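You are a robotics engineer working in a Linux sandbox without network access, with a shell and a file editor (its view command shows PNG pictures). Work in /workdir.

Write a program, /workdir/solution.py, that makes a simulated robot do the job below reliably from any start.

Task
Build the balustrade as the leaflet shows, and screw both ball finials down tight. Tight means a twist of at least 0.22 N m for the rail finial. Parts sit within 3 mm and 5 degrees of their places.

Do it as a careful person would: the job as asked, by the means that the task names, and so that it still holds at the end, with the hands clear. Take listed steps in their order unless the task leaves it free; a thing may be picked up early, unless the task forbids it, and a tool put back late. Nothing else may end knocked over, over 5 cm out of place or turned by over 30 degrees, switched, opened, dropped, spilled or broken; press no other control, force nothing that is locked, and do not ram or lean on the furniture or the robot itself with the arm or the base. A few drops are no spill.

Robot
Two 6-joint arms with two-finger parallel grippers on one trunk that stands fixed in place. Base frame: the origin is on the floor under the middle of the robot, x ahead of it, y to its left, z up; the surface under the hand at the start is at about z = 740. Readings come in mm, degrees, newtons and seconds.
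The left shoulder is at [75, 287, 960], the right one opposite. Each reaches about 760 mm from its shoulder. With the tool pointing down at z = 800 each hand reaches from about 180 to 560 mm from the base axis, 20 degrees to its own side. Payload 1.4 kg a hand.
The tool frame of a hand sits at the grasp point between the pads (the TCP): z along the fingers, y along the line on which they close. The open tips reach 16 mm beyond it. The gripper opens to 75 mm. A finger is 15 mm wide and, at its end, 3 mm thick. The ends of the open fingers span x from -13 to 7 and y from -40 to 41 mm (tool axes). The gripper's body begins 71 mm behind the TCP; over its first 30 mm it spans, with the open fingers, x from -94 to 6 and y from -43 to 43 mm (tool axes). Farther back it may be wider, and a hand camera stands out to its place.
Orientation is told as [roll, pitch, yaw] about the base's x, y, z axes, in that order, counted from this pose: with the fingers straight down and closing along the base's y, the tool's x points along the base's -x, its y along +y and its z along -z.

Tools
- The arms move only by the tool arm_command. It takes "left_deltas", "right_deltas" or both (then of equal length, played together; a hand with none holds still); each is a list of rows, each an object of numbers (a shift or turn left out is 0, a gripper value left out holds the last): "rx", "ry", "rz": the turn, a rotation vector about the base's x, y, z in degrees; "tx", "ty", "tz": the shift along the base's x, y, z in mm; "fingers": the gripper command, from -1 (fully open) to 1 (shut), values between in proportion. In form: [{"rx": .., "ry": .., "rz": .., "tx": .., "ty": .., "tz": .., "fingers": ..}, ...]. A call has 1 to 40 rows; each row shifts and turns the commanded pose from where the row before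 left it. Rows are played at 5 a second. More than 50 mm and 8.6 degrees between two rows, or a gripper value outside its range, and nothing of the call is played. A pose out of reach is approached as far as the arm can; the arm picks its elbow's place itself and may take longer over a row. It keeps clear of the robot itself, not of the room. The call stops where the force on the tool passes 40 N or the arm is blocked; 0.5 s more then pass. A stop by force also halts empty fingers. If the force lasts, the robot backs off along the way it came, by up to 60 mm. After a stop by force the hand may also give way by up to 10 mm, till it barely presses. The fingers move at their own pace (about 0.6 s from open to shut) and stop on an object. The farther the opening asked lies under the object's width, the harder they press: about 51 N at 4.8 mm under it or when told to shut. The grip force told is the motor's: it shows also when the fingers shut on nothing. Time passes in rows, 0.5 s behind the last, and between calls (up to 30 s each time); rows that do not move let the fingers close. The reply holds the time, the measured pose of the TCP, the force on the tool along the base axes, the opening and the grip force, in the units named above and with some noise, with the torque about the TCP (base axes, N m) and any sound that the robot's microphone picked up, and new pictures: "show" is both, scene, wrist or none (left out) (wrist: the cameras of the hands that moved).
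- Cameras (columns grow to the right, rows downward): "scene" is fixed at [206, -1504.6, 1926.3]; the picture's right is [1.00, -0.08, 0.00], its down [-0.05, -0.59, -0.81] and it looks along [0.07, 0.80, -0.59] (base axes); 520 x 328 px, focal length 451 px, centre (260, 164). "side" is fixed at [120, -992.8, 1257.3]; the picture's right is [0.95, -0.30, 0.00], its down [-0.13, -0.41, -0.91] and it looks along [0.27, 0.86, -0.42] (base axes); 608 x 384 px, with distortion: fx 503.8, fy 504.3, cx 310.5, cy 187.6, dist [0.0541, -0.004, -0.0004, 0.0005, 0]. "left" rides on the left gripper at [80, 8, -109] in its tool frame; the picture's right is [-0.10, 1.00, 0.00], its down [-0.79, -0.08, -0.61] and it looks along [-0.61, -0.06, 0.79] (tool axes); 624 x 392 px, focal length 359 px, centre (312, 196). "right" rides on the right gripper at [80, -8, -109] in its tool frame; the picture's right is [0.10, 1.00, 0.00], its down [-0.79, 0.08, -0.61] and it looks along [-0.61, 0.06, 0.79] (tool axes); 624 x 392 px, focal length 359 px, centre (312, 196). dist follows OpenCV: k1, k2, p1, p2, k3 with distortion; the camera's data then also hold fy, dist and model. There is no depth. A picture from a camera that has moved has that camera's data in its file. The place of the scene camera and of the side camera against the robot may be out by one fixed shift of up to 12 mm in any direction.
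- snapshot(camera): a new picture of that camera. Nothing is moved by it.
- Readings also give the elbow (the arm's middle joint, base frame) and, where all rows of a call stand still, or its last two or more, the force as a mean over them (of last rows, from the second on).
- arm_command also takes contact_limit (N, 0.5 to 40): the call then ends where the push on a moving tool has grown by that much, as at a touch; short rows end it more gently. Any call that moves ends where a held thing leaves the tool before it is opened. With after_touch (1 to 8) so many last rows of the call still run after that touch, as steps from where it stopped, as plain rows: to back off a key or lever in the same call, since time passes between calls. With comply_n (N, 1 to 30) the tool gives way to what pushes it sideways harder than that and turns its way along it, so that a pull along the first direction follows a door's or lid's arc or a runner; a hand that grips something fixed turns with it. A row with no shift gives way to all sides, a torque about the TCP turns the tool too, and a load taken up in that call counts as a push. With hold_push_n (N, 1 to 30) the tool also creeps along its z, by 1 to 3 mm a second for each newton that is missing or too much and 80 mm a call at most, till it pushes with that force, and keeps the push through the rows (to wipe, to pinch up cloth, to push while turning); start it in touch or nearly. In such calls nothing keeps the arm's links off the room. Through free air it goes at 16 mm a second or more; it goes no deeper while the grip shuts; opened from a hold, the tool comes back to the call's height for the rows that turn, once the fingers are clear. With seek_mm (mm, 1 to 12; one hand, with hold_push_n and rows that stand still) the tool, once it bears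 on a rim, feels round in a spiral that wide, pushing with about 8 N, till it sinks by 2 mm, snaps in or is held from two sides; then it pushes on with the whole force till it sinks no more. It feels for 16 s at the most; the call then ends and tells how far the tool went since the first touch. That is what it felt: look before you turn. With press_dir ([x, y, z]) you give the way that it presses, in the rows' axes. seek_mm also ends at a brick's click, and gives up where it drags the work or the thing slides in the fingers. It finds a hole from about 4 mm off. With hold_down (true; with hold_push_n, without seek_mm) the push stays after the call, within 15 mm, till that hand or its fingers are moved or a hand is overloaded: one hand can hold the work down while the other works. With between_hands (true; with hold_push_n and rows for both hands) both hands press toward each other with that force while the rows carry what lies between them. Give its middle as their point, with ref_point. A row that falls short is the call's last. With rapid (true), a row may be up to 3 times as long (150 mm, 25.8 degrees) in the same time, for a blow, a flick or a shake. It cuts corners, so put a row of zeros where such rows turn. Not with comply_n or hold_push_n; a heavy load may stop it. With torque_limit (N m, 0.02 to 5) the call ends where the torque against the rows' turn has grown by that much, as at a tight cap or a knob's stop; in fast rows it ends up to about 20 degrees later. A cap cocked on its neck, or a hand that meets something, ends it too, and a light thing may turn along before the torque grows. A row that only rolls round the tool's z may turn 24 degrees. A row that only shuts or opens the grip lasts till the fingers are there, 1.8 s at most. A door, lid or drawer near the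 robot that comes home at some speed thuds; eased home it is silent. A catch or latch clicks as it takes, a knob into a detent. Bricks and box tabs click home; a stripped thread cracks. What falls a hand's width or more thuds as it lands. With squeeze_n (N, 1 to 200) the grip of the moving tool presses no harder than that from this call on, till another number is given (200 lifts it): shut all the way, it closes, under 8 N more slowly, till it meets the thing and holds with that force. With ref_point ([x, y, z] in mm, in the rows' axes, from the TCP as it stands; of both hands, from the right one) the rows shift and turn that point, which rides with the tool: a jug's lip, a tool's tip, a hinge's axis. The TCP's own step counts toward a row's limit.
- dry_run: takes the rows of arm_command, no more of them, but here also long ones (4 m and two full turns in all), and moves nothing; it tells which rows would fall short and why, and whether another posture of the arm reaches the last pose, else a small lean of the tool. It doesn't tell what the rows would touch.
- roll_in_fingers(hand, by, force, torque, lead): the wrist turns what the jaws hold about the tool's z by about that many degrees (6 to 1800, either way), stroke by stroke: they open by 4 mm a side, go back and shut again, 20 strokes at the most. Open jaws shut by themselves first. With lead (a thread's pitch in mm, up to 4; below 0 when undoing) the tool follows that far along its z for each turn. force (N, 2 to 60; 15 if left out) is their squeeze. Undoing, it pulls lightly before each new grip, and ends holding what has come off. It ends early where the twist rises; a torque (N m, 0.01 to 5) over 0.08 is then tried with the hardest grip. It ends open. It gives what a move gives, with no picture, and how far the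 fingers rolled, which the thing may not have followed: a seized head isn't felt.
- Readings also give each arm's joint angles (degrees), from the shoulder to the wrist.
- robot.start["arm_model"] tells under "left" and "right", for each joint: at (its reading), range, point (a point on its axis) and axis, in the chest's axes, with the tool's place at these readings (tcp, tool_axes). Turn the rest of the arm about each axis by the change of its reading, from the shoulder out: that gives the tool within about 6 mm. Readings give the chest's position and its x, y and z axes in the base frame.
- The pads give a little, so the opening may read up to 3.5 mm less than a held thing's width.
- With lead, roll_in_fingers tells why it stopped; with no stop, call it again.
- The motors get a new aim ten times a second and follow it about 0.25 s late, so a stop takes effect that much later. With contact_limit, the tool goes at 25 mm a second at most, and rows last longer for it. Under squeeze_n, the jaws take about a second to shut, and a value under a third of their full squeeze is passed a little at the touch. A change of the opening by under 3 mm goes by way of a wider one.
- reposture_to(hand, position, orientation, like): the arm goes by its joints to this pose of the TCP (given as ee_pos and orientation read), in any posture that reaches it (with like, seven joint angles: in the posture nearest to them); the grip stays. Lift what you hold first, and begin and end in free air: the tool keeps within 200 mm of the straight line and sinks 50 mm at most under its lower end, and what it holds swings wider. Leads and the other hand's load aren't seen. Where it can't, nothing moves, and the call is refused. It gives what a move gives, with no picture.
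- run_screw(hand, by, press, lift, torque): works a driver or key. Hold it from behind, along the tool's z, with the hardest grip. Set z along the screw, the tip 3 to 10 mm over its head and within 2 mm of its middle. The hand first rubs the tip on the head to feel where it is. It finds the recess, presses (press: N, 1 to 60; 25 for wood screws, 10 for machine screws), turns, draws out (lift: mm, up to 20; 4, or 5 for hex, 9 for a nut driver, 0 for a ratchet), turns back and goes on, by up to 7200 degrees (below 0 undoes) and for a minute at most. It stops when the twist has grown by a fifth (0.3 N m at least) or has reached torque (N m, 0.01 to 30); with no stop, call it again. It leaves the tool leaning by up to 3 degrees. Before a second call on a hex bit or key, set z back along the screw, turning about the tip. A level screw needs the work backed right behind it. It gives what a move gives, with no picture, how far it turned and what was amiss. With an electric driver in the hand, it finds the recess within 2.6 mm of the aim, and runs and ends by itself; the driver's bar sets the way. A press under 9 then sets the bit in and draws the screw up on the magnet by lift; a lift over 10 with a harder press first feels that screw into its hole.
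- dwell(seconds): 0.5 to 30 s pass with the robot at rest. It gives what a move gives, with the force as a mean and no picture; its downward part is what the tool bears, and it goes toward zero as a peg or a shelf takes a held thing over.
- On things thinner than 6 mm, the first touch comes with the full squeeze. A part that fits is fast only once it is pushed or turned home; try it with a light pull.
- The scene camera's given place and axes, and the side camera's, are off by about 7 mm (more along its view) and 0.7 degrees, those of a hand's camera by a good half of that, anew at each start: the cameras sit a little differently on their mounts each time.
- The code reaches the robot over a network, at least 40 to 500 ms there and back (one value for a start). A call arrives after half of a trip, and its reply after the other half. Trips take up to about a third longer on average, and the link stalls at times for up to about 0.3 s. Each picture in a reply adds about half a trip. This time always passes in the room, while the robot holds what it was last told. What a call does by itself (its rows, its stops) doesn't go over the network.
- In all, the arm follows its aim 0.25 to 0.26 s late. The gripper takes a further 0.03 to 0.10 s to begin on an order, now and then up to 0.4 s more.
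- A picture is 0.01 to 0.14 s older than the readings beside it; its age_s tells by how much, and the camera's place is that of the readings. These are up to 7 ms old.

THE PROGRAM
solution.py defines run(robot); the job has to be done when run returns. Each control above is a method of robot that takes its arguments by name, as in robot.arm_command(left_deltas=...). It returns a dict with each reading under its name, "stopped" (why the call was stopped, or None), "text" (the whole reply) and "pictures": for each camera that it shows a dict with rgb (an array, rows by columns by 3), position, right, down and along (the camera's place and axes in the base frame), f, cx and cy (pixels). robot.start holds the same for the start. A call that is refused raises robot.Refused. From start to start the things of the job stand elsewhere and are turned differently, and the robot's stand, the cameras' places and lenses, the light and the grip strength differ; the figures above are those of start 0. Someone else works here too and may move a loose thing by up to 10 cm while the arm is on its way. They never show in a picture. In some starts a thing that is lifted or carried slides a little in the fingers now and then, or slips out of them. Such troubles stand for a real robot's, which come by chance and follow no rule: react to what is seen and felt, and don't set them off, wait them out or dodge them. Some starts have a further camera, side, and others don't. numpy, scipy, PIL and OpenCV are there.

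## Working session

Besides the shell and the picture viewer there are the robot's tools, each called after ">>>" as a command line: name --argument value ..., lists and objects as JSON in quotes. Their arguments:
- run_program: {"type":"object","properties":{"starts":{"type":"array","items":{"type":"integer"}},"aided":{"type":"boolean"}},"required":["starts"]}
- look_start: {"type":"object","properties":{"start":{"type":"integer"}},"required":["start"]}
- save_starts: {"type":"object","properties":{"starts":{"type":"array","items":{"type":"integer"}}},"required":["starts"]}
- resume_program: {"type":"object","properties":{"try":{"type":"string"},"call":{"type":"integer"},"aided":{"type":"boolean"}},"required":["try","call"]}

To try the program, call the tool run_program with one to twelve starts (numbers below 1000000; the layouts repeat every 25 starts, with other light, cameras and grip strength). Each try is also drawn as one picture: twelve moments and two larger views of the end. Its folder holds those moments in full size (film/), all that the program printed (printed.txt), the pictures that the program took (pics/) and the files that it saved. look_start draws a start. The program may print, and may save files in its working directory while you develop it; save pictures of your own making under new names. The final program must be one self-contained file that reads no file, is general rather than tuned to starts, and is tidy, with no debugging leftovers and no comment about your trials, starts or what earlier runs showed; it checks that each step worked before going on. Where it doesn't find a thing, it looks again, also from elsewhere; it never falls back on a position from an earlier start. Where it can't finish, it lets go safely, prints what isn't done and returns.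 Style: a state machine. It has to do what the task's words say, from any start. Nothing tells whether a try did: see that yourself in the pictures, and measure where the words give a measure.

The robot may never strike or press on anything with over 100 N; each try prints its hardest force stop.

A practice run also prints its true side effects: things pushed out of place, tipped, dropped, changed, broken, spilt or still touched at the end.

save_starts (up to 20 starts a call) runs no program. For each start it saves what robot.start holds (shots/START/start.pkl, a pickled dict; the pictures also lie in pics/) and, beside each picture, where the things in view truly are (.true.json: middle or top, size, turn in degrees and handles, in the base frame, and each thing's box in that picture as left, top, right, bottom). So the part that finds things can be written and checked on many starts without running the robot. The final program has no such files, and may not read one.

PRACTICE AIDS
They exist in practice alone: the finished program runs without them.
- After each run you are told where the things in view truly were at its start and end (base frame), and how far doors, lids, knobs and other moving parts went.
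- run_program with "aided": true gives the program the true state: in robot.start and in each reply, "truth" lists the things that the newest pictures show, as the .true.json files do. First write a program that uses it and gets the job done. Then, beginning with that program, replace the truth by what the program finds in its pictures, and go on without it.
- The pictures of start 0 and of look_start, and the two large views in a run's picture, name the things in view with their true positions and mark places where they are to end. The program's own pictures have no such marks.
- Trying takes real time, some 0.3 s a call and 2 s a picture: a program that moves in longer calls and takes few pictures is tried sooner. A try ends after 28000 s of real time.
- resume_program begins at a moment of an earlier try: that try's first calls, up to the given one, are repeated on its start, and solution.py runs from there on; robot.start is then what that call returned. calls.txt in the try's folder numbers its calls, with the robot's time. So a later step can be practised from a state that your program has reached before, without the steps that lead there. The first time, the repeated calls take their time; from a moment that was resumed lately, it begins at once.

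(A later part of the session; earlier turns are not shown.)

>>> run_program --starts '[0,1,2,3,4,5,6,7,8,9,10,11]' --aided true

```text
start 0: the program crashed; ended at 16 s after 6 calls; force stops 0; side effects: none; picture: runs/008_start0/film.png
truly, at the start (base frame, mm): balustrade base middle [389.0, -48.0, 844.0], turned 93.0 degrees; post foot cover middle [319.0, 243.0, 764.0], turned 120.0 degrees; post foot cover middle [211.0, 284.0, 764.0], turned 46.0 degrees; plain baluster middle [454.0, 360.0, 837.0], turned -85.0 degrees; plain baluster middle [459.0, 300.0, 837.0], turned -85.0 degrees; plain baluster middle [464.0, 241.0, 837.0], turned -85.0 degrees; baluster sleeve middle [558.0, 90.0, 763.0], turned -71.0 degrees; baluster cup middle [313.0, 430.0, 755.0], turned -69.0 degrees; baluster sleeve middle [184.0, -18.0, 763.0], turned -103.0 degrees; baluster bead middle [522.0, -15.0, 756.0], turned -40.0 degrees; baluster bead middle [493.0, -277.0, 771.0], turned 75.0 degrees; slim urn middle [482.0, -354.0, 786.0], turned 59.0 degrees; top rail middle [258.0, -14.0, 771.0], turned -84.0 degrees; finial collar middle [240.0, -275.0, 761.0], turned -90.0 degrees; finial collar middle [240.0, -345.0, 761.0], turned -90.0 degrees; rail finial middle [367.0, -490.0, 763.0], turned -150.0 degrees
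truly, at the end (base frame, mm): balustrade base middle [389.0, -48.0, 844.0], turned 93.0 degrees; post foot cover middle [319.0, 243.0, 764.0], turned 120.0 degrees; post foot cover middle [211.0, 284.0, 764.0], turned 46.0 degrees; plain baluster middle [454.0, 360.0, 837.0], turned -85.0 degrees; plain baluster middle [459.0, 300.0, 837.0], turned -85.0 degrees; plain baluster middle [464.0, 241.0, 837.0], turned -85.0 degrees; baluster sleeve middle [558.0, 90.0, 763.0], turned -71.0 degrees; baluster cup middle [313.0, 430.0, 755.0], turned -69.0 degrees; baluster sleeve middle [184.0, -18.0, 763.0], turned -103.0 degrees; baluster bead middle [522.0, -15.0, 756.0], turned -40.0 degrees; baluster bead middle [493.0, -277.0, 771.0], turned 75.0 degrees; slim urn middle [482.0, -354.0, 786.0], turned 59.0 degrees; top rail middle [258.0, -14.0, 771.0], turned -84.0 degrees; finial collar middle [240.0, -275.0, 761.0], turned -90.0 degrees; finial collar middle [240.0, -345.0, 761.0], turned -90.0 degrees; rail finial middle [367.0, -490.0, 763.0], turned -150.0 degrees
Traceback (most recent call last):
  File "solution.py", line 471, in run
    try: main(robot)
         ~~~~^^^^^^^
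  File "solution.py", line 483, in main
    try: A.travel(q*1.,S,35,rest=1);A.picture()
                                    ~~~~~~~~~^^
  File "solution.py", line 302, in picture
    shot = self.note(self.robot.snapshot(camera=self.name))["pictures"][self.name]
           ~~~~~~~~~^^^^^^^^^^^^^^^^^^^^^^^^^^^^^^^^^^^^^^^
  File "solution.py", line 288, in note
    self.joints, self.gap = read_joints(reply, self.name), reply[self.name + "_finger_gap"]
                            ~~~~~~~~~~~^^^^^^^^^^^^^^^^^^
  File "solution.py", line 236, in read_joints
    q, side = reply[name + "_joint angles"], SIDES[name]
              ~~~~~^^^^^^^^^^^^^^^^^^^^^^^^
KeyError: 'left_joint angles'

start 1: the program crashed; ended at 15 s after 6 calls; force stops 0; side effects: none; picture: runs/008_start1/film.png
truly, at the start (base frame, mm): balustrade base middle [467.0, -37.0, 844.0], turned -89.0 degrees; post foot cover middle [275.0, 304.0, 764.0], turned -20.0 degrees; post foot cover middle [497.0, 197.0, 749.0], turned 14.0 degrees; plain baluster middle [440.0, 343.0, 837.0], turned -94.0 degrees; plain baluster middle [436.0, 283.0, 837.0], turned -94.0 degrees; plain baluster middle [432.0, 223.0, 837.0], turned -94.0 degrees; baluster sleeve middle [378.0, 175.0, 778.0], turned 1.0 degrees; baluster cup middle [372.0, 420.0, 762.0], turned 48.0 degrees; baluster sleeve middle [216.0, 114.0, 763.0], turned -1.0 degrees; baluster bead middle [448.0, -305.0, 771.0], turned -16.0 degrees; baluster bead middle [380.0, -504.0, 756.0], turned -44.0 degrees; slim urn middle [489.0, -407.0, 786.0], turned -147.0 degrees; top rail middle [260.0, -40.0, 771.0], turned -90.0 degrees; finial collar middle [240.0, -275.0, 761.0], turned -90.0 degrees; finial collar middle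 [343.0, -104.0, 746.0], turned -174.0 degrees; rail finial middle [339.0, -316.0, 778.0], turned 73.0 degrees
truly, at the end (base frame, mm): balustrade base middle [467.0, -37.0, 844.0], turned -89.0 degrees; post foot cover middle [275.0, 304.0, 764.0], turned -20.0 degrees; post foot cover middle [497.0, 197.0, 749.0], turned 14.0 degrees; plain baluster middle [440.0, 343.0, 837.0], turned -94.0 degrees; plain baluster middle [436.0, 283.0, 837.0], turned -94.0 degrees; plain baluster middle [432.0, 223.0, 837.0], turned -94.0 degrees; baluster sleeve middle [378.0, 175.0, 778.0], turned 1.0 degrees; baluster cup middle [372.0, 420.0, 762.0], turned 48.0 degrees; baluster sleeve middle [216.0, 114.0, 763.0], turned -1.0 degrees; baluster bead middle [448.0, -305.0, 771.0], turned -16.0 degrees; baluster bead middle [380.0, -504.0, 756.0], turned -44.0 degrees; slim urn middle [489.0, -407.0, 786.0], turned -147.0 degrees; top rail middle [260.0, -40.0, 771.0], turned -90.0 degrees; finial collar middle [240.0, -275.0, 761.0], turned -90.0 degrees; finial collar middle [343.0, -104.0, 746.0], turned -174.0 degrees; rail finial middle [339.0, -316.0, 778.0], turned 73.0 degrees
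Traceback (most recent call last):
  File "solution.py", line 471, in run
    try: main(robot)
         ~~~~^^^^^^^
  File "solution.py", line 483, in main
    try: A.travel(q*1.,S,35,rest=1);A.picture()
                                    ~~~~~~~~~^^
  File "solution.py", line 302, in picture
    shot = self.note(self.robot.snapshot(camera=self.name))["pictures"][self.name]
           ~~~~~~~~~^^^^^^^^^^^^^^^^^^^^^^^^^^^^^^^^^^^^^^^
  File "solution.py", line 288, in note
    self.joints, self.gap = read_joints(reply, self.name), reply[self.name + "_finger_gap"]
                            ~~~~~~~~~~~^^^^^^^^^^^^^^^^^^
  File "solution.py", line 236, in read_joints
    q, side = reply[name + "_joint angles"], SIDES[name]
              ~~~~~^^^^^^^^^^^^^^^^^^^^^^^^
KeyError: 'left_joint angles'

start 2: the program crashed; ended at 15 s after 6 calls; force stops 0; side effects: none; picture: runs/008_start2/film.png
truly, at the start (base frame, mm): balustrade base middle [515.0, -37.0, 844.0], turned -91.0 degrees; post foot cover middle [586.0, 258.0, 749.0], turned -110.0 degrees; post foot cover middle [386.0, 70.0, 749.0], turned -48.0 degrees; plain baluster middle [498.0, 355.0, 837.0], turned -88.0 degrees; plain baluster middle [500.0, 295.0, 837.0], turned -88.0 degrees; plain baluster middle [501.0, 235.0, 837.0], turned -88.0 degrees; baluster sleeve middle [578.0, 327.0, 763.0], turned 3.0 degrees; baluster cup middle [410.0, 273.0, 770.0], turned -93.0 degrees; baluster sleeve middle [315.0, 194.0, 778.0], turned 123.0 degrees; baluster bead middle [378.0, -191.0, 756.0], turned 163.0 degrees; baluster bead middle [578.0, -364.0, 756.0], turned -78.0 degrees; slim urn middle [371.0, -274.0, 786.0], turned 13.0 degrees; top rail middle [303.0, -28.0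, 771.0], turned -89.0 degrees; finial collar middle [369.0, -50.0, 746.0], turned -81.0 degrees; finial collar middle [381.0, -134.0, 746.0], turned -89.0 degrees; rail finial middle [301.0, -364.0, 778.0], turned 162.0 degrees
truly, at the end (base frame, mm): balustrade base middle [515.0, -37.0, 844.0], turned -91.0 degrees; post foot cover middle [586.0, 258.0, 749.0], turned -110.0 degrees; post foot cover middle [386.0, 70.0, 749.0], turned -48.0 degrees; plain baluster middle [498.0, 355.0, 837.0], turned -88.0 degrees; plain baluster middle [500.0, 295.0, 837.0], turned -88.0 degrees; plain baluster middle [501.0, 235.0, 837.0], turned -88.0 degrees; baluster sleeve middle [578.0, 327.0, 763.0], turned 3.0 degrees; baluster cup middle [410.0, 273.0, 770.0], turned -93.0 degrees; baluster sleeve middle [315.0, 194.0, 778.0], turned 123.0 degrees; baluster bead middle [378.0, -191.0, 756.0], turned 163.0 degrees; baluster bead middle [578.0, -364.0, 756.0], turned -78.0 degrees; slim urn middle [371.0, -274.0, 786.0], turned 13.0 degrees; top rail middle [303.0, -28.0, 771.0], turned -89.0 degrees; finial collar middle [369.0, -50.0, 746.0], turned -81.0 degrees; finial collar middle [381.0, -134.0, 746.0], turned -89.0 degrees; rail finial middle [301.0, -364.0, 778.0], turned 162.0 degrees
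Traceback (most recent call last):
  File "solution.py", line 471, in run
    try: main(robot)
         ~~~~^^^^^^^
  File "solution.py", line 483, in main
    try: A.travel(q*1.,S,35,rest=1);A.picture()
                                    ~~~~~~~~~^^
  File "solution.py", line 302, in picture
    shot = self.note(self.robot.snapshot(camera=self.name))["pictures"][self.name]
           ~~~~~~~~~^^^^^^^^^^^^^^^^^^^^^^^^^^^^^^^^^^^^^^^
  File "solution.py", line 288, in note
    self.joints, self.gap = read_joints(reply, self.name), reply[self.name + "_finger_gap"]
                            ~~~~~~~~~~~^^^^^^^^^^^^^^^^^^
  File "solution.py", line 236, in read_joints
    q, side = reply[name + "_joint angles"], SIDES[name]
              ~~~~~^^^^^^^^^^^^^^^^^^^^^^^^
KeyError: 'left_joint angles'

start 3: the program crashed; ended at 17 s after 6 calls; force stops 0; side effects: none; picture: runs/008_start3/film.png
truly, at the start (base frame, mm): balustrade base middle [450.0, 10.0, 844.0], turned -90.0 degrees; post foot cover middle [268.0, 270.0, 764.0], turned -66.0 degrees; post foot cover middle [253.0, 496.0, 749.0], turned 52.0 degrees; plain baluster middle [430.0, 404.0, 837.0], turned -90.0 degrees; plain baluster middle [430.0, 344.0, 837.0], turned -90.0 degrees; plain baluster middle [430.0, 284.0, 837.0], turned -90.0 degrees; baluster sleeve middle [551.0, 262.0, 763.0], turned -18.0 degrees; baluster cup middle [347.0, -1.0, 755.0], turned -25.0 degrees; baluster sleeve middle [333.0, 171.0, 763.0], turned -128.0 degrees; baluster bead middle [200.0, -363.0, 771.0], turned 126.0 degrees; baluster bead middle [291.0, -325.0, 771.0], turned 71.0 degrees; slim urn middle [557.0, 7.0, 771.0], turned -77.0 degrees; top rail middle [253.0, 9.0, 771.0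], turned -87.0 degrees; finial collar middle [226.0, -220.0, 761.0], turned -91.0 degrees; finial collar middle [263.0, -445.0, 746.0], turned -15.0 degrees; rail finial middle [373.0, -431.0, 763.0], turned -32.0 degrees
truly, at the end (base frame, mm): balustrade base middle [450.0, 10.0, 844.0], turned -90.0 degrees; post foot cover middle [268.0, 270.0, 764.0], turned -66.0 degrees; post foot cover middle [253.0, 496.0, 749.0], turned 52.0 degrees; plain baluster middle [430.0, 404.0, 837.0], turned -90.0 degrees; plain baluster middle [430.0, 344.0, 837.0], turned -90.0 degrees; plain baluster middle [430.0, 284.0, 837.0], turned -90.0 degrees; baluster sleeve middle [551.0, 262.0, 763.0], turned -18.0 degrees; baluster cup middle [347.0, -1.0, 755.0], turned -25.0 degrees; baluster sleeve middle [333.0, 171.0, 763.0], turned -128.0 degrees; baluster bead middle [200.0, -363.0, 771.0], turned 126.0 degrees; baluster bead middle [291.0, -325.0, 771.0], turned 71.0 degrees; slim urn middle [557.0, 7.0, 771.0], turned -77.0 degrees; top rail middle [253.0, 9.0, 771.0], turned -87.0 degrees; finial collar middle [226.0, -220.0, 761.0], turned -91.0 degrees; finial collar middle [263.0, -445.0, 746.0], turned -15.0 degrees; rail finial middle [373.0, -431.0, 763.0], turned -32.0 degrees
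Traceback (most recent call last):
  File "solution.py", line 471, in run
    try: main(robot)
         ~~~~^^^^^^^
  File "solution.py", line 483, in main
    try: A.travel(q*1.,S,35,rest=1);A.picture()
                                    ~~~~~~~~~^^
  File "solution.py", line 302, in picture
    shot = self.note(self.robot.snapshot(camera=self.name))["pictures"][self.name]
           ~~~~~~~~~^^^^^^^^^^^^^^^^^^^^^^^^^^^^^^^^^^^^^^^
  File "solution.py", line 288, in note
    self.joints, self.gap = read_joints(reply, self.name), reply[self.name + "_finger_gap"]
                            ~~~~~~~~~~~^^^^^^^^^^^^^^^^^^
  File "solution.py", line 236, in read_joints
    q, side = reply[name + "_joint angles"], SIDES[name]
              ~~~~~^^^^^^^^^^^^^^^^^^^^^^^^
KeyError: 'left_joint angles'

start 4: the program crashed; ended at 15 s after 6 calls; force stops 0; side effects: none; picture: runs/008_start4/film.png
truly, at the start (base frame, mm): balustrade base middle [558.0, 55.0, 844.0], turned 13.0 degrees; post foot cover middle [324.0, 437.0, 764.0], turned -100.0 degrees; post foot cover middle [310.0, 285.0, 764.0], turned 99.0 degrees; plain baluster middle [519.0, 406.0, 837.0], turned -91.0 degrees; plain baluster middle [517.0, 346.0, 837.0], turned -91.0 degrees; plain baluster middle [516.0, 286.0, 837.0], turned -91.0 degrees; baluster sleeve middle [596.0, 429.0, 763.0], turned -174.0 degrees; baluster cup middle [441.0, 308.0, 770.0], turned -147.0 degrees; baluster sleeve middle [556.0, 501.0, 763.0], turned 173.0 degrees; baluster bead middle [278.0, -431.0, 756.0], turned 102.0 degrees; baluster bead middle [394.0, -391.0, 756.0], turned -12.0 degrees; slim urn middle [434.0, -92.0, 771.0], turned -133.0 degrees; top rail middle [326.0, 50.0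, 771.0], turned -83.0 degrees; finial collar middle [288.0, -185.0, 761.0], turned -90.0 degrees; finial collar middle [288.0, -255.0, 761.0], turned -90.0 degrees; rail finial middle [510.0, -362.0, 778.0], turned -46.0 degrees
truly, at the end (base frame, mm): balustrade base middle [558.0, 55.0, 844.0], turned 13.0 degrees; post foot cover middle [324.0, 437.0, 764.0], turned -100.0 degrees; post foot cover middle [310.0, 285.0, 764.0], turned 99.0 degrees; plain baluster middle [519.0, 406.0, 837.0], turned -91.0 degrees; plain baluster middle [517.0, 346.0, 837.0], turned -91.0 degrees; plain baluster middle [516.0, 286.0, 837.0], turned -91.0 degrees; baluster sleeve middle [596.0, 429.0, 763.0], turned -174.0 degrees; baluster cup middle [441.0, 308.0, 770.0], turned -147.0 degrees; baluster bead middle [278.0, -431.0, 756.0], turned 102.0 degrees; baluster bead middle [394.0, -391.0, 756.0], turned -12.0 degrees; slim urn middle [434.0, -92.0, 771.0], turned -133.0 degrees; top rail middle [326.0, 50.0, 771.0], turned -83.0 degrees; finial collar middle [288.0, -185.0, 761.0], turned -90.0 degrees; finial collar middle [288.0, -255.0, 761.0], turned -90.0 degrees; rail finial middle [510.0, -362.0, 778.0], turned -46.0 degrees; rail finial middle [366.0, -320.0, 778.0], turned -35.0 degrees
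Traceback (most recent call last):
  File "solution.py", line 471, in run
    try: main(robot)
         ~~~~^^^^^^^
  File "solution.py", line 483, in main
    try: A.travel(q*1.,S,35,rest=1);A.picture()
                                    ~~~~~~~~~^^
  File "solution.py", line 302, in picture
    shot = self.note(self.robot.snapshot(camera=self.name))["pictures"][self.name]
           ~~~~~~~~~^^^^^^^^^^^^^^^^^^^^^^^^^^^^^^^^^^^^^^^
  File "solution.py", line 288, in note
    self.joints, self.gap = read_joints(reply, self.name), reply[self.name + "_finger_gap"]
                            ~~~~~~~~~~~^^^^^^^^^^^^^^^^^^
  File "solution.py", line 236, in read_joints
    q, side = reply[name + "_joint angles"], SIDES[name]
              ~~~~~^^^^^^^^^^^^^^^^^^^^^^^^
KeyError: 'left_joint angles'

start 5: the program crashed; ended at 15 s after 6 calls; force stops 0; side effects: none; picture: runs/008_start5/film.png
truly, at the start (base frame, mm): balustrade base middle [512.0, -145.0, 844.0], turned -93.0 degrees; post foot cover middle [383.0, 156.0, 764.0], turned -19.0 degrees; post foot cover middle [315.0, 317.0, 749.0], turned 70.0 degrees; plain baluster middle [508.0, 213.0, 837.0], turned -93.0 degrees; plain baluster middle [505.0, 153.0, 837.0], turned -93.0 degrees; plain baluster middle [503.0, 93.0, 837.0], turned -93.0 degrees; baluster sleeve middle [258.0, -18.0, 763.0], turned 169.0 degrees; baluster cup middle [407.0, 307.0, 758.0], turned 178.0 degrees; baluster sleeve middle [503.0, 47.0, 778.0], turned -172.0 degrees; baluster bead middle [468.0, -344.0, 771.0], turned 172.0 degrees; baluster bead middle [375.0, -597.0, 756.0], turned -57.0 degrees; slim urn middle [443.0, -640.0, 771.0], turned -127.0 degrees; top rail middle [319.0, -148.0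, 771.0], turned -92.0 degrees; finial collar middle [290.0, -375.0, 761.0], turned -90.0 degrees; finial collar middle [394.0, -265.0, 746.0], turned 176.0 degrees; rail finial middle [542.0, -524.0, 778.0], turned 37.0 degrees
truly, at the end (base frame, mm): balustrade base middle [512.0, -145.0, 844.0], turned -93.0 degrees; post foot cover middle [383.0, 156.0, 764.0], turned -19.0 degrees; post foot cover middle [315.0, 317.0, 749.0], turned 70.0 degrees; plain baluster middle [508.0, 213.0, 837.0], turned -93.0 degrees; plain baluster middle [505.0, 153.0, 837.0], turned -93.0 degrees; plain baluster middle [503.0, 93.0, 837.0], turned -93.0 degrees; baluster sleeve middle [258.0, -18.0, 763.0], turned 169.0 degrees; baluster cup middle [407.0, 307.0, 758.0], turned 178.0 degrees; baluster sleeve middle [503.0, 47.0, 778.0], turned -172.0 degrees; baluster bead middle [468.0, -344.0, 771.0], turned 172.0 degrees; baluster bead middle [375.0, -597.0, 756.0], turned -57.0 degrees; slim urn middle [443.0, -640.0, 771.0], turned -127.0 degrees; top rail middle [319.0, -148.0, 771.0], turned -92.0 degrees; finial collar middle [290.0, -375.0, 761.0], turned -90.0 degrees; finial collar middle [394.0, -265.0, 746.0], turned 176.0 degrees; rail finial middle [542.0, -524.0, 778.0], turned 37.0 degrees
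Traceback (most recent call last):
  File "solution.py", line 471, in run
    try: main(robot)
         ~~~~^^^^^^^
  File "solution.py", line 483, in main
    try: A.travel(q*1.,S,35,rest=1);A.picture()
                                    ~~~~~~~~~^^
  File "solution.py", line 302, in picture
    shot = self.note(self.robot.snapshot(camera=self.name))["pictures"][self.name]
           ~~~~~~~~~^^^^^^^^^^^^^^^^^^^^^^^^^^^^^^^^^^^^^^^
  File "solution.py", line 288, in note
    self.joints, self.gap = read_joints(reply, self.name), reply[self.name + "_finger_gap"]
                            ~~~~~~~~~~~^^^^^^^^^^^^^^^^^^
  File "solution.py", line 236, in read_joints
    q, side = reply[name + "_joint angles"], SIDES[name]
              ~~~~~^^^^^^^^^^^^^^^^^^^^^^^^
KeyError: 'left_joint angles'

start 6: the program crashed; ended at 16 s after 6 calls; force stops 0; side effects: none; picture: runs/008_start6/film.png
truly, at the start (base frame, mm): balustrade base middle [480.0, -13.0, 844.0], turned 16.0 degrees; post foot cover middle [480.0, 194.0, 764.0], turned 93.0 degrees; post foot cover middle [369.0, 441.0, 757.0], turned -18.0 degrees; plain baluster middle [468.0, 365.0, 837.0], turned -89.0 degrees; plain baluster middle [468.0, 305.0, 837.0], turned -89.0 degrees; plain baluster middle [469.0, 245.0, 837.0], turned -89.0 degrees; baluster sleeve middle [269.0, 291.0, 778.0], turned 9.0 degrees; baluster cup middle [229.0, 367.0, 770.0], turned -19.0 degrees; baluster sleeve middle [283.0, 454.0, 763.0], turned 179.0 degrees; baluster bead middle [228.0, -401.0, 771.0], turned 2.0 degrees; baluster bead middle [481.0, -248.0, 771.0], turned -94.0 degrees; slim urn middle [434.0, -344.0, 786.0], turned -47.0 degrees; top rail middle [253.0, 9.0, 771.0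], turned -92.0 degrees; finial collar middle [265.0, -226.0, 761.0], turned -93.0 degrees; finial collar middle [261.0, -296.0, 761.0], turned -93.0 degrees; rail finial middle [213.0, -185.0, 763.0], turned -150.0 degrees
truly, at the end (base frame, mm): balustrade base middle [480.0, -13.0, 844.0], turned 16.0 degrees; post foot cover middle [480.0, 194.0, 764.0], turned 93.0 degrees; post foot cover middle [369.0, 441.0, 757.0], turned -18.0 degrees; plain baluster middle [468.0, 365.0, 837.0], turned -89.0 degrees; plain baluster middle [468.0, 305.0, 837.0], turned -89.0 degrees; plain baluster middle [469.0, 245.0, 837.0], turned -89.0 degrees; baluster sleeve middle [269.0, 291.0, 778.0], turned 9.0 degrees; baluster cup middle [229.0, 367.0, 770.0], turned -19.0 degrees; baluster sleeve middle [283.0, 454.0, 763.0], turned 179.0 degrees; baluster bead middle [228.0, -401.0, 771.0], turned 2.0 degrees; baluster bead middle [481.0, -248.0, 771.0], turned -94.0 degrees; slim urn middle [434.0, -344.0, 786.0], turned -47.0 degrees; top rail middle [253.0, 9.0, 771.0], turned -92.0 degrees; finial collar middle [265.0, -226.0, 761.0], turned -93.0 degrees; finial collar middle [261.0, -296.0, 761.0], turned -93.0 degrees; rail finial middle [213.0, -185.0, 763.0], turned -150.0 degrees
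Traceback (most recent call last):
  File "solution.py", line 471, in run
    try: main(robot)
         ~~~~^^^^^^^
  File "solution.py", line 483, in main
    try: A.travel(q*1.,S,35,rest=1);A.picture()
                                    ~~~~~~~~~^^
  File "solution.py", line 302, in picture
    shot = self.note(self.robot.snapshot(camera=self.name))["pictures"][self.name]
           ~~~~~~~~~^^^^^^^^^^^^^^^^^^^^^^^^^^^^^^^^^^^^^^^
  File "solution.py", line 288, in note
    self.joints, self.gap = read_joints(reply, self.name), reply[self.name + "_finger_gap"]
                            ~~~~~~~~~~~^^^^^^^^^^^^^^^^^^
  File "solution.py", line 236, in read_joints
    q, side = reply[name + "_joint angles"], SIDES[name]
              ~~~~~^^^^^^^^^^^^^^^^^^^^^^^^
KeyError: 'left_joint angles'

start 7: the program crashed; ended at 18 s after 6 calls; force stops 0; side effects: none; picture: runs/008_start7/film.png
truly, at the start (base frame, mm): balustrade base middle [500.0, 60.0, 844.0], turned -90.0 degrees; post foot cover middle [371.0, 531.0, 749.0], turned -112.0 degrees; post foot cover middle [373.0, 308.0, 764.0], turned -3.0 degrees; plain baluster middle [510.0, 425.0, 837.0], turned -90.0 degrees; plain baluster middle [510.0, 365.0, 837.0], turned -90.0 degrees; plain baluster middle [510.0, 305.0, 837.0], turned -90.0 degrees; baluster sleeve middle [405.0, 124.0, 763.0], turned 174.0 degrees; baluster cup middle [394.0, 207.0, 755.0], turned 18.0 degrees; baluster sleeve middle [380.0, 47.0, 763.0], turned -94.0 degrees; baluster bead middle [363.0, -174.0, 771.0], turned -98.0 degrees; baluster bead middle [480.0, -150.0, 771.0], turned -157.0 degrees; slim urn middle [515.0, -343.0, 786.0], turned 26.0 degrees; top rail middle [311.0, 77.0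, 771.0], turned -89.0 degrees; finial collar middle [350.0, -405.0, 746.0], turned 36.0 degrees; finial collar middle [290.0, -245.0, 761.0], turned -90.0 degrees; rail finial middle [238.0, -322.0, 763.0], turned -173.0 degrees
truly, at the end (base frame, mm): balustrade base middle [500.0, 60.0, 844.0], turned -90.0 degrees; post foot cover middle [371.0, 531.0, 749.0], turned -112.0 degrees; post foot cover middle [373.0, 308.0, 764.0], turned -3.0 degrees; plain baluster middle [510.0, 425.0, 837.0], turned -90.0 degrees; plain baluster middle [510.0, 365.0, 837.0], turned -90.0 degrees; plain baluster middle [510.0, 305.0, 837.0], turned -90.0 degrees; baluster sleeve middle [405.0, 124.0, 763.0], turned 174.0 degrees; baluster cup middle [394.0, 207.0, 755.0], turned 18.0 degrees; baluster sleeve middle [380.0, 47.0, 763.0], turned -94.0 degrees; baluster bead middle [363.0, -174.0, 771.0], turned -98.0 degrees; baluster bead middle [480.0, -150.0, 771.0], turned -157.0 degrees; slim urn middle [515.0, -343.0, 786.0], turned 26.0 degrees; top rail middle [311.0, 77.0, 771.0], turned -89.0 degrees; finial collar middle [350.0, -405.0, 746.0], turned 36.0 degrees; finial collar middle [290.0, -245.0, 761.0], turned -90.0 degrees; rail finial middle [238.0, -322.0, 763.0], turned -173.0 degrees
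Traceback (most recent call last):
  File "solution.py", line 471, in run
    try: main(robot)
         ~~~~^^^^^^^
  File "solution.py", line 483, in main
    try: A.travel(q*1.,S,35,rest=1);A.picture()
                                    ~~~~~~~~~^^
  File "solution.py", line 302, in picture
    shot = self.note(self.robot.snapshot(camera=self.name))["pictures"][self.name]
           ~~~~~~~~~^^^^^^^^^^^^^^^^^^^^^^^^^^^^^^^^^^^^^^^
  File "solution.py", line 288, in note
    self.joints, self.gap = read_joints(reply, self.name), reply[self.name + "_finger_gap"]
                            ~~~~~~~~~~~^^^^^^^^^^^^^^^^^^
  File "solution.py", line 236, in read_joints
    q, side = reply[name + "_joint angles"], SIDES[name]
              ~~~~~^^^^^^^^^^^^^^^^^^^^^^^^
KeyError: 'left_joint angles'

start 8: the program crashed; ended at 17 s after 6 calls; force stops 0; side effects: none; picture: runs/008_start8/film.png
truly, at the start (base frame, mm): balustrade base middle [665.0, 35.0, 844.0], turned -25.0 degrees; post foot cover middle [675.0, 257.0, 757.0], turned 104.0 degrees; post foot cover middle [382.0, 481.0, 749.0], turned -136.0 degrees; plain baluster middle [626.0, 371.0, 837.0], turned -95.0 degrees; plain baluster middle [620.0, 311.0, 837.0], turned -95.0 degrees; plain baluster middle [614.0, 251.0, 837.0], turned -95.0 degrees; baluster sleeve middle [520.0, 234.0, 778.0], turned 59.0 degrees; baluster cup middle [442.0, 386.0, 770.0], turned -149.0 degrees; baluster sleeve middle [349.0, -14.0, 763.0], turned 160.0 degrees; baluster bead middle [487.0, -160.0, 756.0], turned 15.0 degrees; baluster bead middle [556.0, -373.0, 771.0], turned -49.0 degrees; slim urn middle [452.0, -467.0, 771.0], turned -7.0 degrees; top rail middle [422.0, -11.0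, 771.0], turned -89.0 degrees; finial collar middle [390.0, -452.0, 746.0], turned -13.0 degrees; finial collar middle [390.0, -295.0, 761.0], turned -90.0 degrees; rail finial middle [364.0, -390.0, 778.0], turned -84.0 degrees
truly, at the end (base frame, mm): balustrade base middle [665.0, 35.0, 844.0], turned -25.0 degrees; post foot cover middle [675.0, 257.0, 757.0], turned 104.0 degrees; post foot cover middle [382.0, 481.0, 749.0], turned -136.0 degrees; plain baluster middle [626.0, 371.0, 837.0], turned -95.0 degrees; plain baluster middle [620.0, 311.0, 837.0], turned -95.0 degrees; plain baluster middle [614.0, 251.0, 837.0], turned -95.0 degrees; baluster sleeve middle [520.0, 234.0, 778.0], turned 59.0 degrees; baluster cup middle [442.0, 386.0, 770.0], turned -149.0 degrees; baluster sleeve middle [349.0, -14.0, 763.0], turned 160.0 degrees; baluster bead middle [487.0, -160.0, 756.0], turned 15.0 degrees; baluster bead middle [556.0, -373.0, 771.0], turned -49.0 degrees; slim urn middle [452.0, -467.0, 771.0], turned -7.0 degrees; top rail middle [422.0, -11.0, 771.0], turned -89.0 degrees; finial collar middle [390.0, -452.0, 746.0], turned -13.0 degrees; finial collar middle [390.0, -295.0, 761.0], turned -90.0 degrees; rail finial middle [364.0, -390.0, 778.0], turned -84.0 degrees
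Traceback (most recent call last):
  File "solution.py", line 471, in run
    try: main(robot)
         ~~~~^^^^^^^
  File "solution.py", line 483, in main
    try: A.travel(q*1.,S,35,rest=1);A.picture()
                                    ~~~~~~~~~^^
  File "solution.py", line 302, in picture
    shot = self.note(self.robot.snapshot(camera=self.name))["pictures"][self.name]
           ~~~~~~~~~^^^^^^^^^^^^^^^^^^^^^^^^^^^^^^^^^^^^^^^
  File "solution.py", line 288, in note
    self.joints, self.gap = read_joints(reply, self.name), reply[self.name + "_finger_gap"]
                            ~~~~~~~~~~~^^^^^^^^^^^^^^^^^^
  File "solution.py", line 236, in read_joints
    q, side = reply[name + "_joint angles"], SIDES[name]
              ~~~~~^^^^^^^^^^^^^^^^^^^^^^^^
KeyError: 'left_joint angles'

start 9: the program crashed; ended at 15 s after 6 calls; force stops 0; side effects: none; picture: runs/008_start9/film.png
truly, at the start (base frame, mm): balustrade base middle [562.0, -104.0, 844.0], turned 2.0 degrees; post foot cover middle [407.0, 365.0, 749.0], turned 174.0 degrees; post foot cover middle [212.0, 68.0, 749.0], turned 177.0 degrees; plain baluster middle [460.0, 275.0, 837.0], turned -90.0 degrees; plain baluster middle [460.0, 215.0, 837.0], turned -90.0 degrees; plain baluster middle [460.0, 155.0, 837.0], turned -90.0 degrees; baluster sleeve middle [527.0, 347.0, 763.0], turned 91.0 degrees; baluster cup middle [516.0, 154.0, 763.0], turned -142.0 degrees; baluster sleeve middle [193.0, 359.0, 763.0], turned 54.0 degrees; baluster bead middle [284.0, -530.0, 756.0], turned -167.0 degrees; baluster bead middle [307.0, -384.0, 771.0], turned 0.0 degrees; slim urn middle [446.0, -344.0, 786.0], turned -111.0 degrees; top rail middle [277.0, -119.0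, 761.0], turned -60.0 degrees; finial collar middle [240.0, -325.0, 761.0], turned -90.0 degrees; finial collar middle [240.0, -395.0, 761.0], turned -90.0 degrees; rail finial middle [508.0, -181.0, 757.0], turned 13.0 degrees
truly, at the end (base frame, mm): balustrade base middle [562.0, -104.0, 844.0], turned 2.0 degrees; post foot cover middle [407.0, 365.0, 749.0], turned 174.0 degrees; post foot cover middle [212.0, 68.0, 749.0], turned 177.0 degrees; plain baluster middle [460.0, 275.0, 837.0], turned -90.0 degrees; plain baluster middle [460.0, 215.0, 837.0], turned -90.0 degrees; plain baluster middle [460.0, 155.0, 837.0], turned -90.0 degrees; baluster sleeve middle [527.0, 347.0, 763.0], turned 91.0 degrees; baluster cup middle [516.0, 154.0, 763.0], turned -142.0 degrees; baluster sleeve middle [193.0, 359.0, 763.0], turned 54.0 degrees; baluster bead middle [284.0, -530.0, 756.0], turned -167.0 degrees; baluster bead middle [307.0, -384.0, 771.0], turned 0.0 degrees; slim urn middle [446.0, -344.0, 786.0], turned -111.0 degrees; top rail middle [277.0, -119.0, 761.0], turned -60.0 degrees; finial collar middle [240.0, -325.0, 761.0], turned -90.0 degrees; finial collar middle [240.0, -395.0, 761.0], turned -90.0 degrees; rail finial middle [508.0, -181.0, 757.0], turned 13.0 degrees
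Traceback (most recent call last):
  File "solution.py", line 471, in run
    try: main(robot)
         ~~~~^^^^^^^
  File "solution.py", line 483, in main
    try: A.travel(q*1.,S,35,rest=1);A.picture()
                                    ~~~~~~~~~^^
  File "solution.py", line 302, in picture
    shot = self.note(self.robot.snapshot(camera=self.name))["pictures"][self.name]
           ~~~~~~~~~^^^^^^^^^^^^^^^^^^^^^^^^^^^^^^^^^^^^^^^
  File "solution.py", line 288, in note
    self.joints, self.gap = read_joints(reply, self.name), reply[self.name + "_finger_gap"]
                            ~~~~~~~~~~~^^^^^^^^^^^^^^^^^^
  File "solution.py", line 236, in read_joints
    q, side = reply[name + "_joint angles"], SIDES[name]
              ~~~~~^^^^^^^^^^^^^^^^^^^^^^^^
KeyError: 'left_joint angles'

start 10: the program crashed; ended at 15 s after 6 calls; force stops 0; side effects: none; picture: runs/008_start10/film.png
truly, at the start (base frame, mm): balustrade base middle [574.0, -68.0, 844.0], turned -26.0 degrees; post foot cover middle [389.0, 217.0, 764.0], turned -72.0 degrees; post foot cover middle [438.0, 374.0, 749.0], turned 136.0 degrees; plain baluster middle [560.0, 275.0, 837.0], turned -90.0 degrees; plain baluster middle [560.0, 215.0, 837.0], turned -90.0 degrees; plain baluster middle [560.0, 155.0, 837.0], turned -90.0 degrees; baluster sleeve middle [330.0, 120.0, 778.0], turned 172.0 degrees; baluster cup middle [479.0, 225.0, 770.0], turned -96.0 degrees; baluster sleeve middle [633.0, 208.0, 752.0], turned 93.0 degrees; baluster bead middle [477.0, -186.0, 760.0], turned -160.0 degrees; baluster bead middle [553.0, -491.0, 771.0], turned 13.0 degrees; slim urn middle [560.0, -332.0, 786.0], turned -176.0 degrees; top rail middle [360.0,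 -90.0, 771.0], turned -90.0 degrees; finial collar middle [479.0, -549.0, 746.0], turned 65.0 degrees; finial collar middle [340.0, -395.0, 761.0], turned -90.0 degrees; rail finial middle [298.0, -267.0, 763.0], turned 130.0 degrees
truly, at the end (base frame, mm): balustrade base middle [574.0, -68.0, 844.0], turned -26.0 degrees; post foot cover middle [389.0, 217.0, 764.0], turned -72.0 degrees; post foot cover middle [438.0, 374.0, 749.0], turned 136.0 degrees; plain baluster middle [560.0, 275.0, 837.0], turned -90.0 degrees; plain baluster middle [560.0, 215.0, 837.0], turned -90.0 degrees; plain baluster middle [560.0, 155.0, 837.0], turned -90.0 degrees; baluster sleeve middle [330.0, 120.0, 778.0], turned 172.0 degrees; baluster cup middle [479.0, 225.0, 770.0], turned -96.0 degrees; baluster sleeve middle [633.0, 208.0, 752.0], turned 93.0 degrees; baluster bead middle [477.0, -186.0, 760.0], turned -160.0 degrees; baluster bead middle [553.0, -491.0, 771.0], turned 13.0 degrees; slim urn middle [560.0, -332.0, 786.0], turned -176.0 degrees; top rail middle [360.0, -90.0, 771.0], turned -90.0 degrees; finial collar middle [479.0, -549.0, 746.0], turned 65.0 degrees; finial collar middle [340.0, -395.0, 761.0], turned -90.0 degrees; rail finial middle [298.0, -267.0, 763.0], turned 130.0 degrees
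Traceback (most recent call last):
  File "solution.py", line 471, in run
    try: main(robot)
         ~~~~^^^^^^^
  File "solution.py", line 483, in main
    try: A.travel(q*1.,S,35,rest=1);A.picture()
                                    ~~~~~~~~~^^
  File "solution.py", line 302, in picture
    shot = self.note(self.robot.snapshot(camera=self.name))["pictures"][self.name]
           ~~~~~~~~~^^^^^^^^^^^^^^^^^^^^^^^^^^^^^^^^^^^^^^^
  File "solution.py", line 288, in note
    self.joints, self.gap = read_joints(reply, self.name), reply[self.name + "_finger_gap"]
                            ~~~~~~~~~~~^^^^^^^^^^^^^^^^^^
  File "solution.py", line 236, in read_joints
    q, side = reply[name + "_joint angles"], SIDES[name]
              ~~~~~^^^^^^^^^^^^^^^^^^^^^^^^
KeyError: 'left_joint angles'

start 11: the program crashed; ended at 15 s after 6 calls; force stops 0; side effects: none; picture: runs/008_start11/film.png
truly, at the start (base frame, mm): balustrade base middle [527.0, -23.0, 844.0], turned 14.0 degrees; post foot cover middle [372.0, 309.0, 764.0], turned -153.0 degrees; post foot cover middle [236.0, 52.0, 749.0], turned -1.0 degrees; plain baluster middle [507.0, 321.0, 837.0], turned -90.0 degrees; plain baluster middle [507.0, 261.0, 837.0], turned -90.0 degrees; plain baluster middle [508.0, 201.0, 837.0], turned -90.0 degrees; baluster sleeve middle [542.0, 410.0, 763.0], turned -117.0 degrees; baluster cup middle [414.0, 182.0, 770.0], turned -25.0 degrees; baluster sleeve middle [400.0, 373.0, 778.0], turned -112.0 degrees; baluster bead middle [506.0, -453.0, 771.0], turned -54.0 degrees; baluster bead middle [381.0, -206.0, 756.0], turned 89.0 degrees; slim urn middle [294.0, -360.0, 786.0], turned -94.0 degrees; top rail middle [310.0, -40.0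, 771.0], turned -90.0 degrees; finial collar middle [290.0, -275.0, 761.0], turned -90.0 degrees; finial collar middle [406.0, -504.0, 746.0], turned -167.0 degrees; rail finial middle [368.0, -303.0, 778.0], turned 138.0 degrees
truly, at the end (base frame, mm): balustrade base middle [527.0, -23.0, 844.0], turned 14.0 degrees; post foot cover middle [372.0, 309.0, 764.0], turned -153.0 degrees; post foot cover middle [236.0, 52.0, 749.0], turned -1.0 degrees; plain baluster middle [507.0, 321.0, 837.0], turned -90.0 degrees; plain baluster middle [507.0, 261.0, 837.0], turned -90.0 degrees; plain baluster middle [508.0, 201.0, 837.0], turned -90.0 degrees; baluster sleeve middle [542.0, 410.0, 763.0], turned -117.0 degrees; baluster cup middle [414.0, 182.0, 770.0], turned -25.0 degrees; baluster sleeve middle [400.0, 373.0, 778.0], turned -112.0 degrees; baluster bead middle [506.0, -453.0, 771.0], turned -54.0 degrees; baluster bead middle [381.0, -206.0, 756.0], turned 89.0 degrees; slim urn middle [294.0, -360.0, 786.0], turned -94.0 degrees; top rail middle [310.0, -40.0, 771.0], turned -90.0 degrees; finial collar middle [290.0, -275.0, 761.0], turned -90.0 degrees; finial collar middle [406.0, -504.0, 746.0], turned -167.0 degrees; rail finial middle [368.0, -303.0, 778.0], turned 138.0 degrees
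Traceback (most recent call last):
  File "solution.py", line 471, in run
    try: main(robot)
         ~~~~^^^^^^^
  File "solution.py", line 483, in main
    try: A.travel(q*1.,S,35,rest=1);A.picture()
                                    ~~~~~~~~~^^
  File "solution.py", line 302, in picture
    shot = self.note(self.robot.snapshot(camera=self.name))["pictures"][self.name]
           ~~~~~~~~~^^^^^^^^^^^^^^^^^^^^^^^^^^^^^^^^^^^^^^^
  File "solution.py", line 288, in note
    self.joints, self.gap = read_joints(reply, self.name), reply[self.name + "_finger_gap"]
                            ~~~~~~~~~~~^^^^^^^^^^^^^^^^^^
  File "solution.py", line 236, in read_joints
    q, side = reply[name + "_joint angles"], SIDES[name]
              ~~~~~^^^^^^^^^^^^^^^^^^^^^^^^
KeyError: 'left_joint angles'
```

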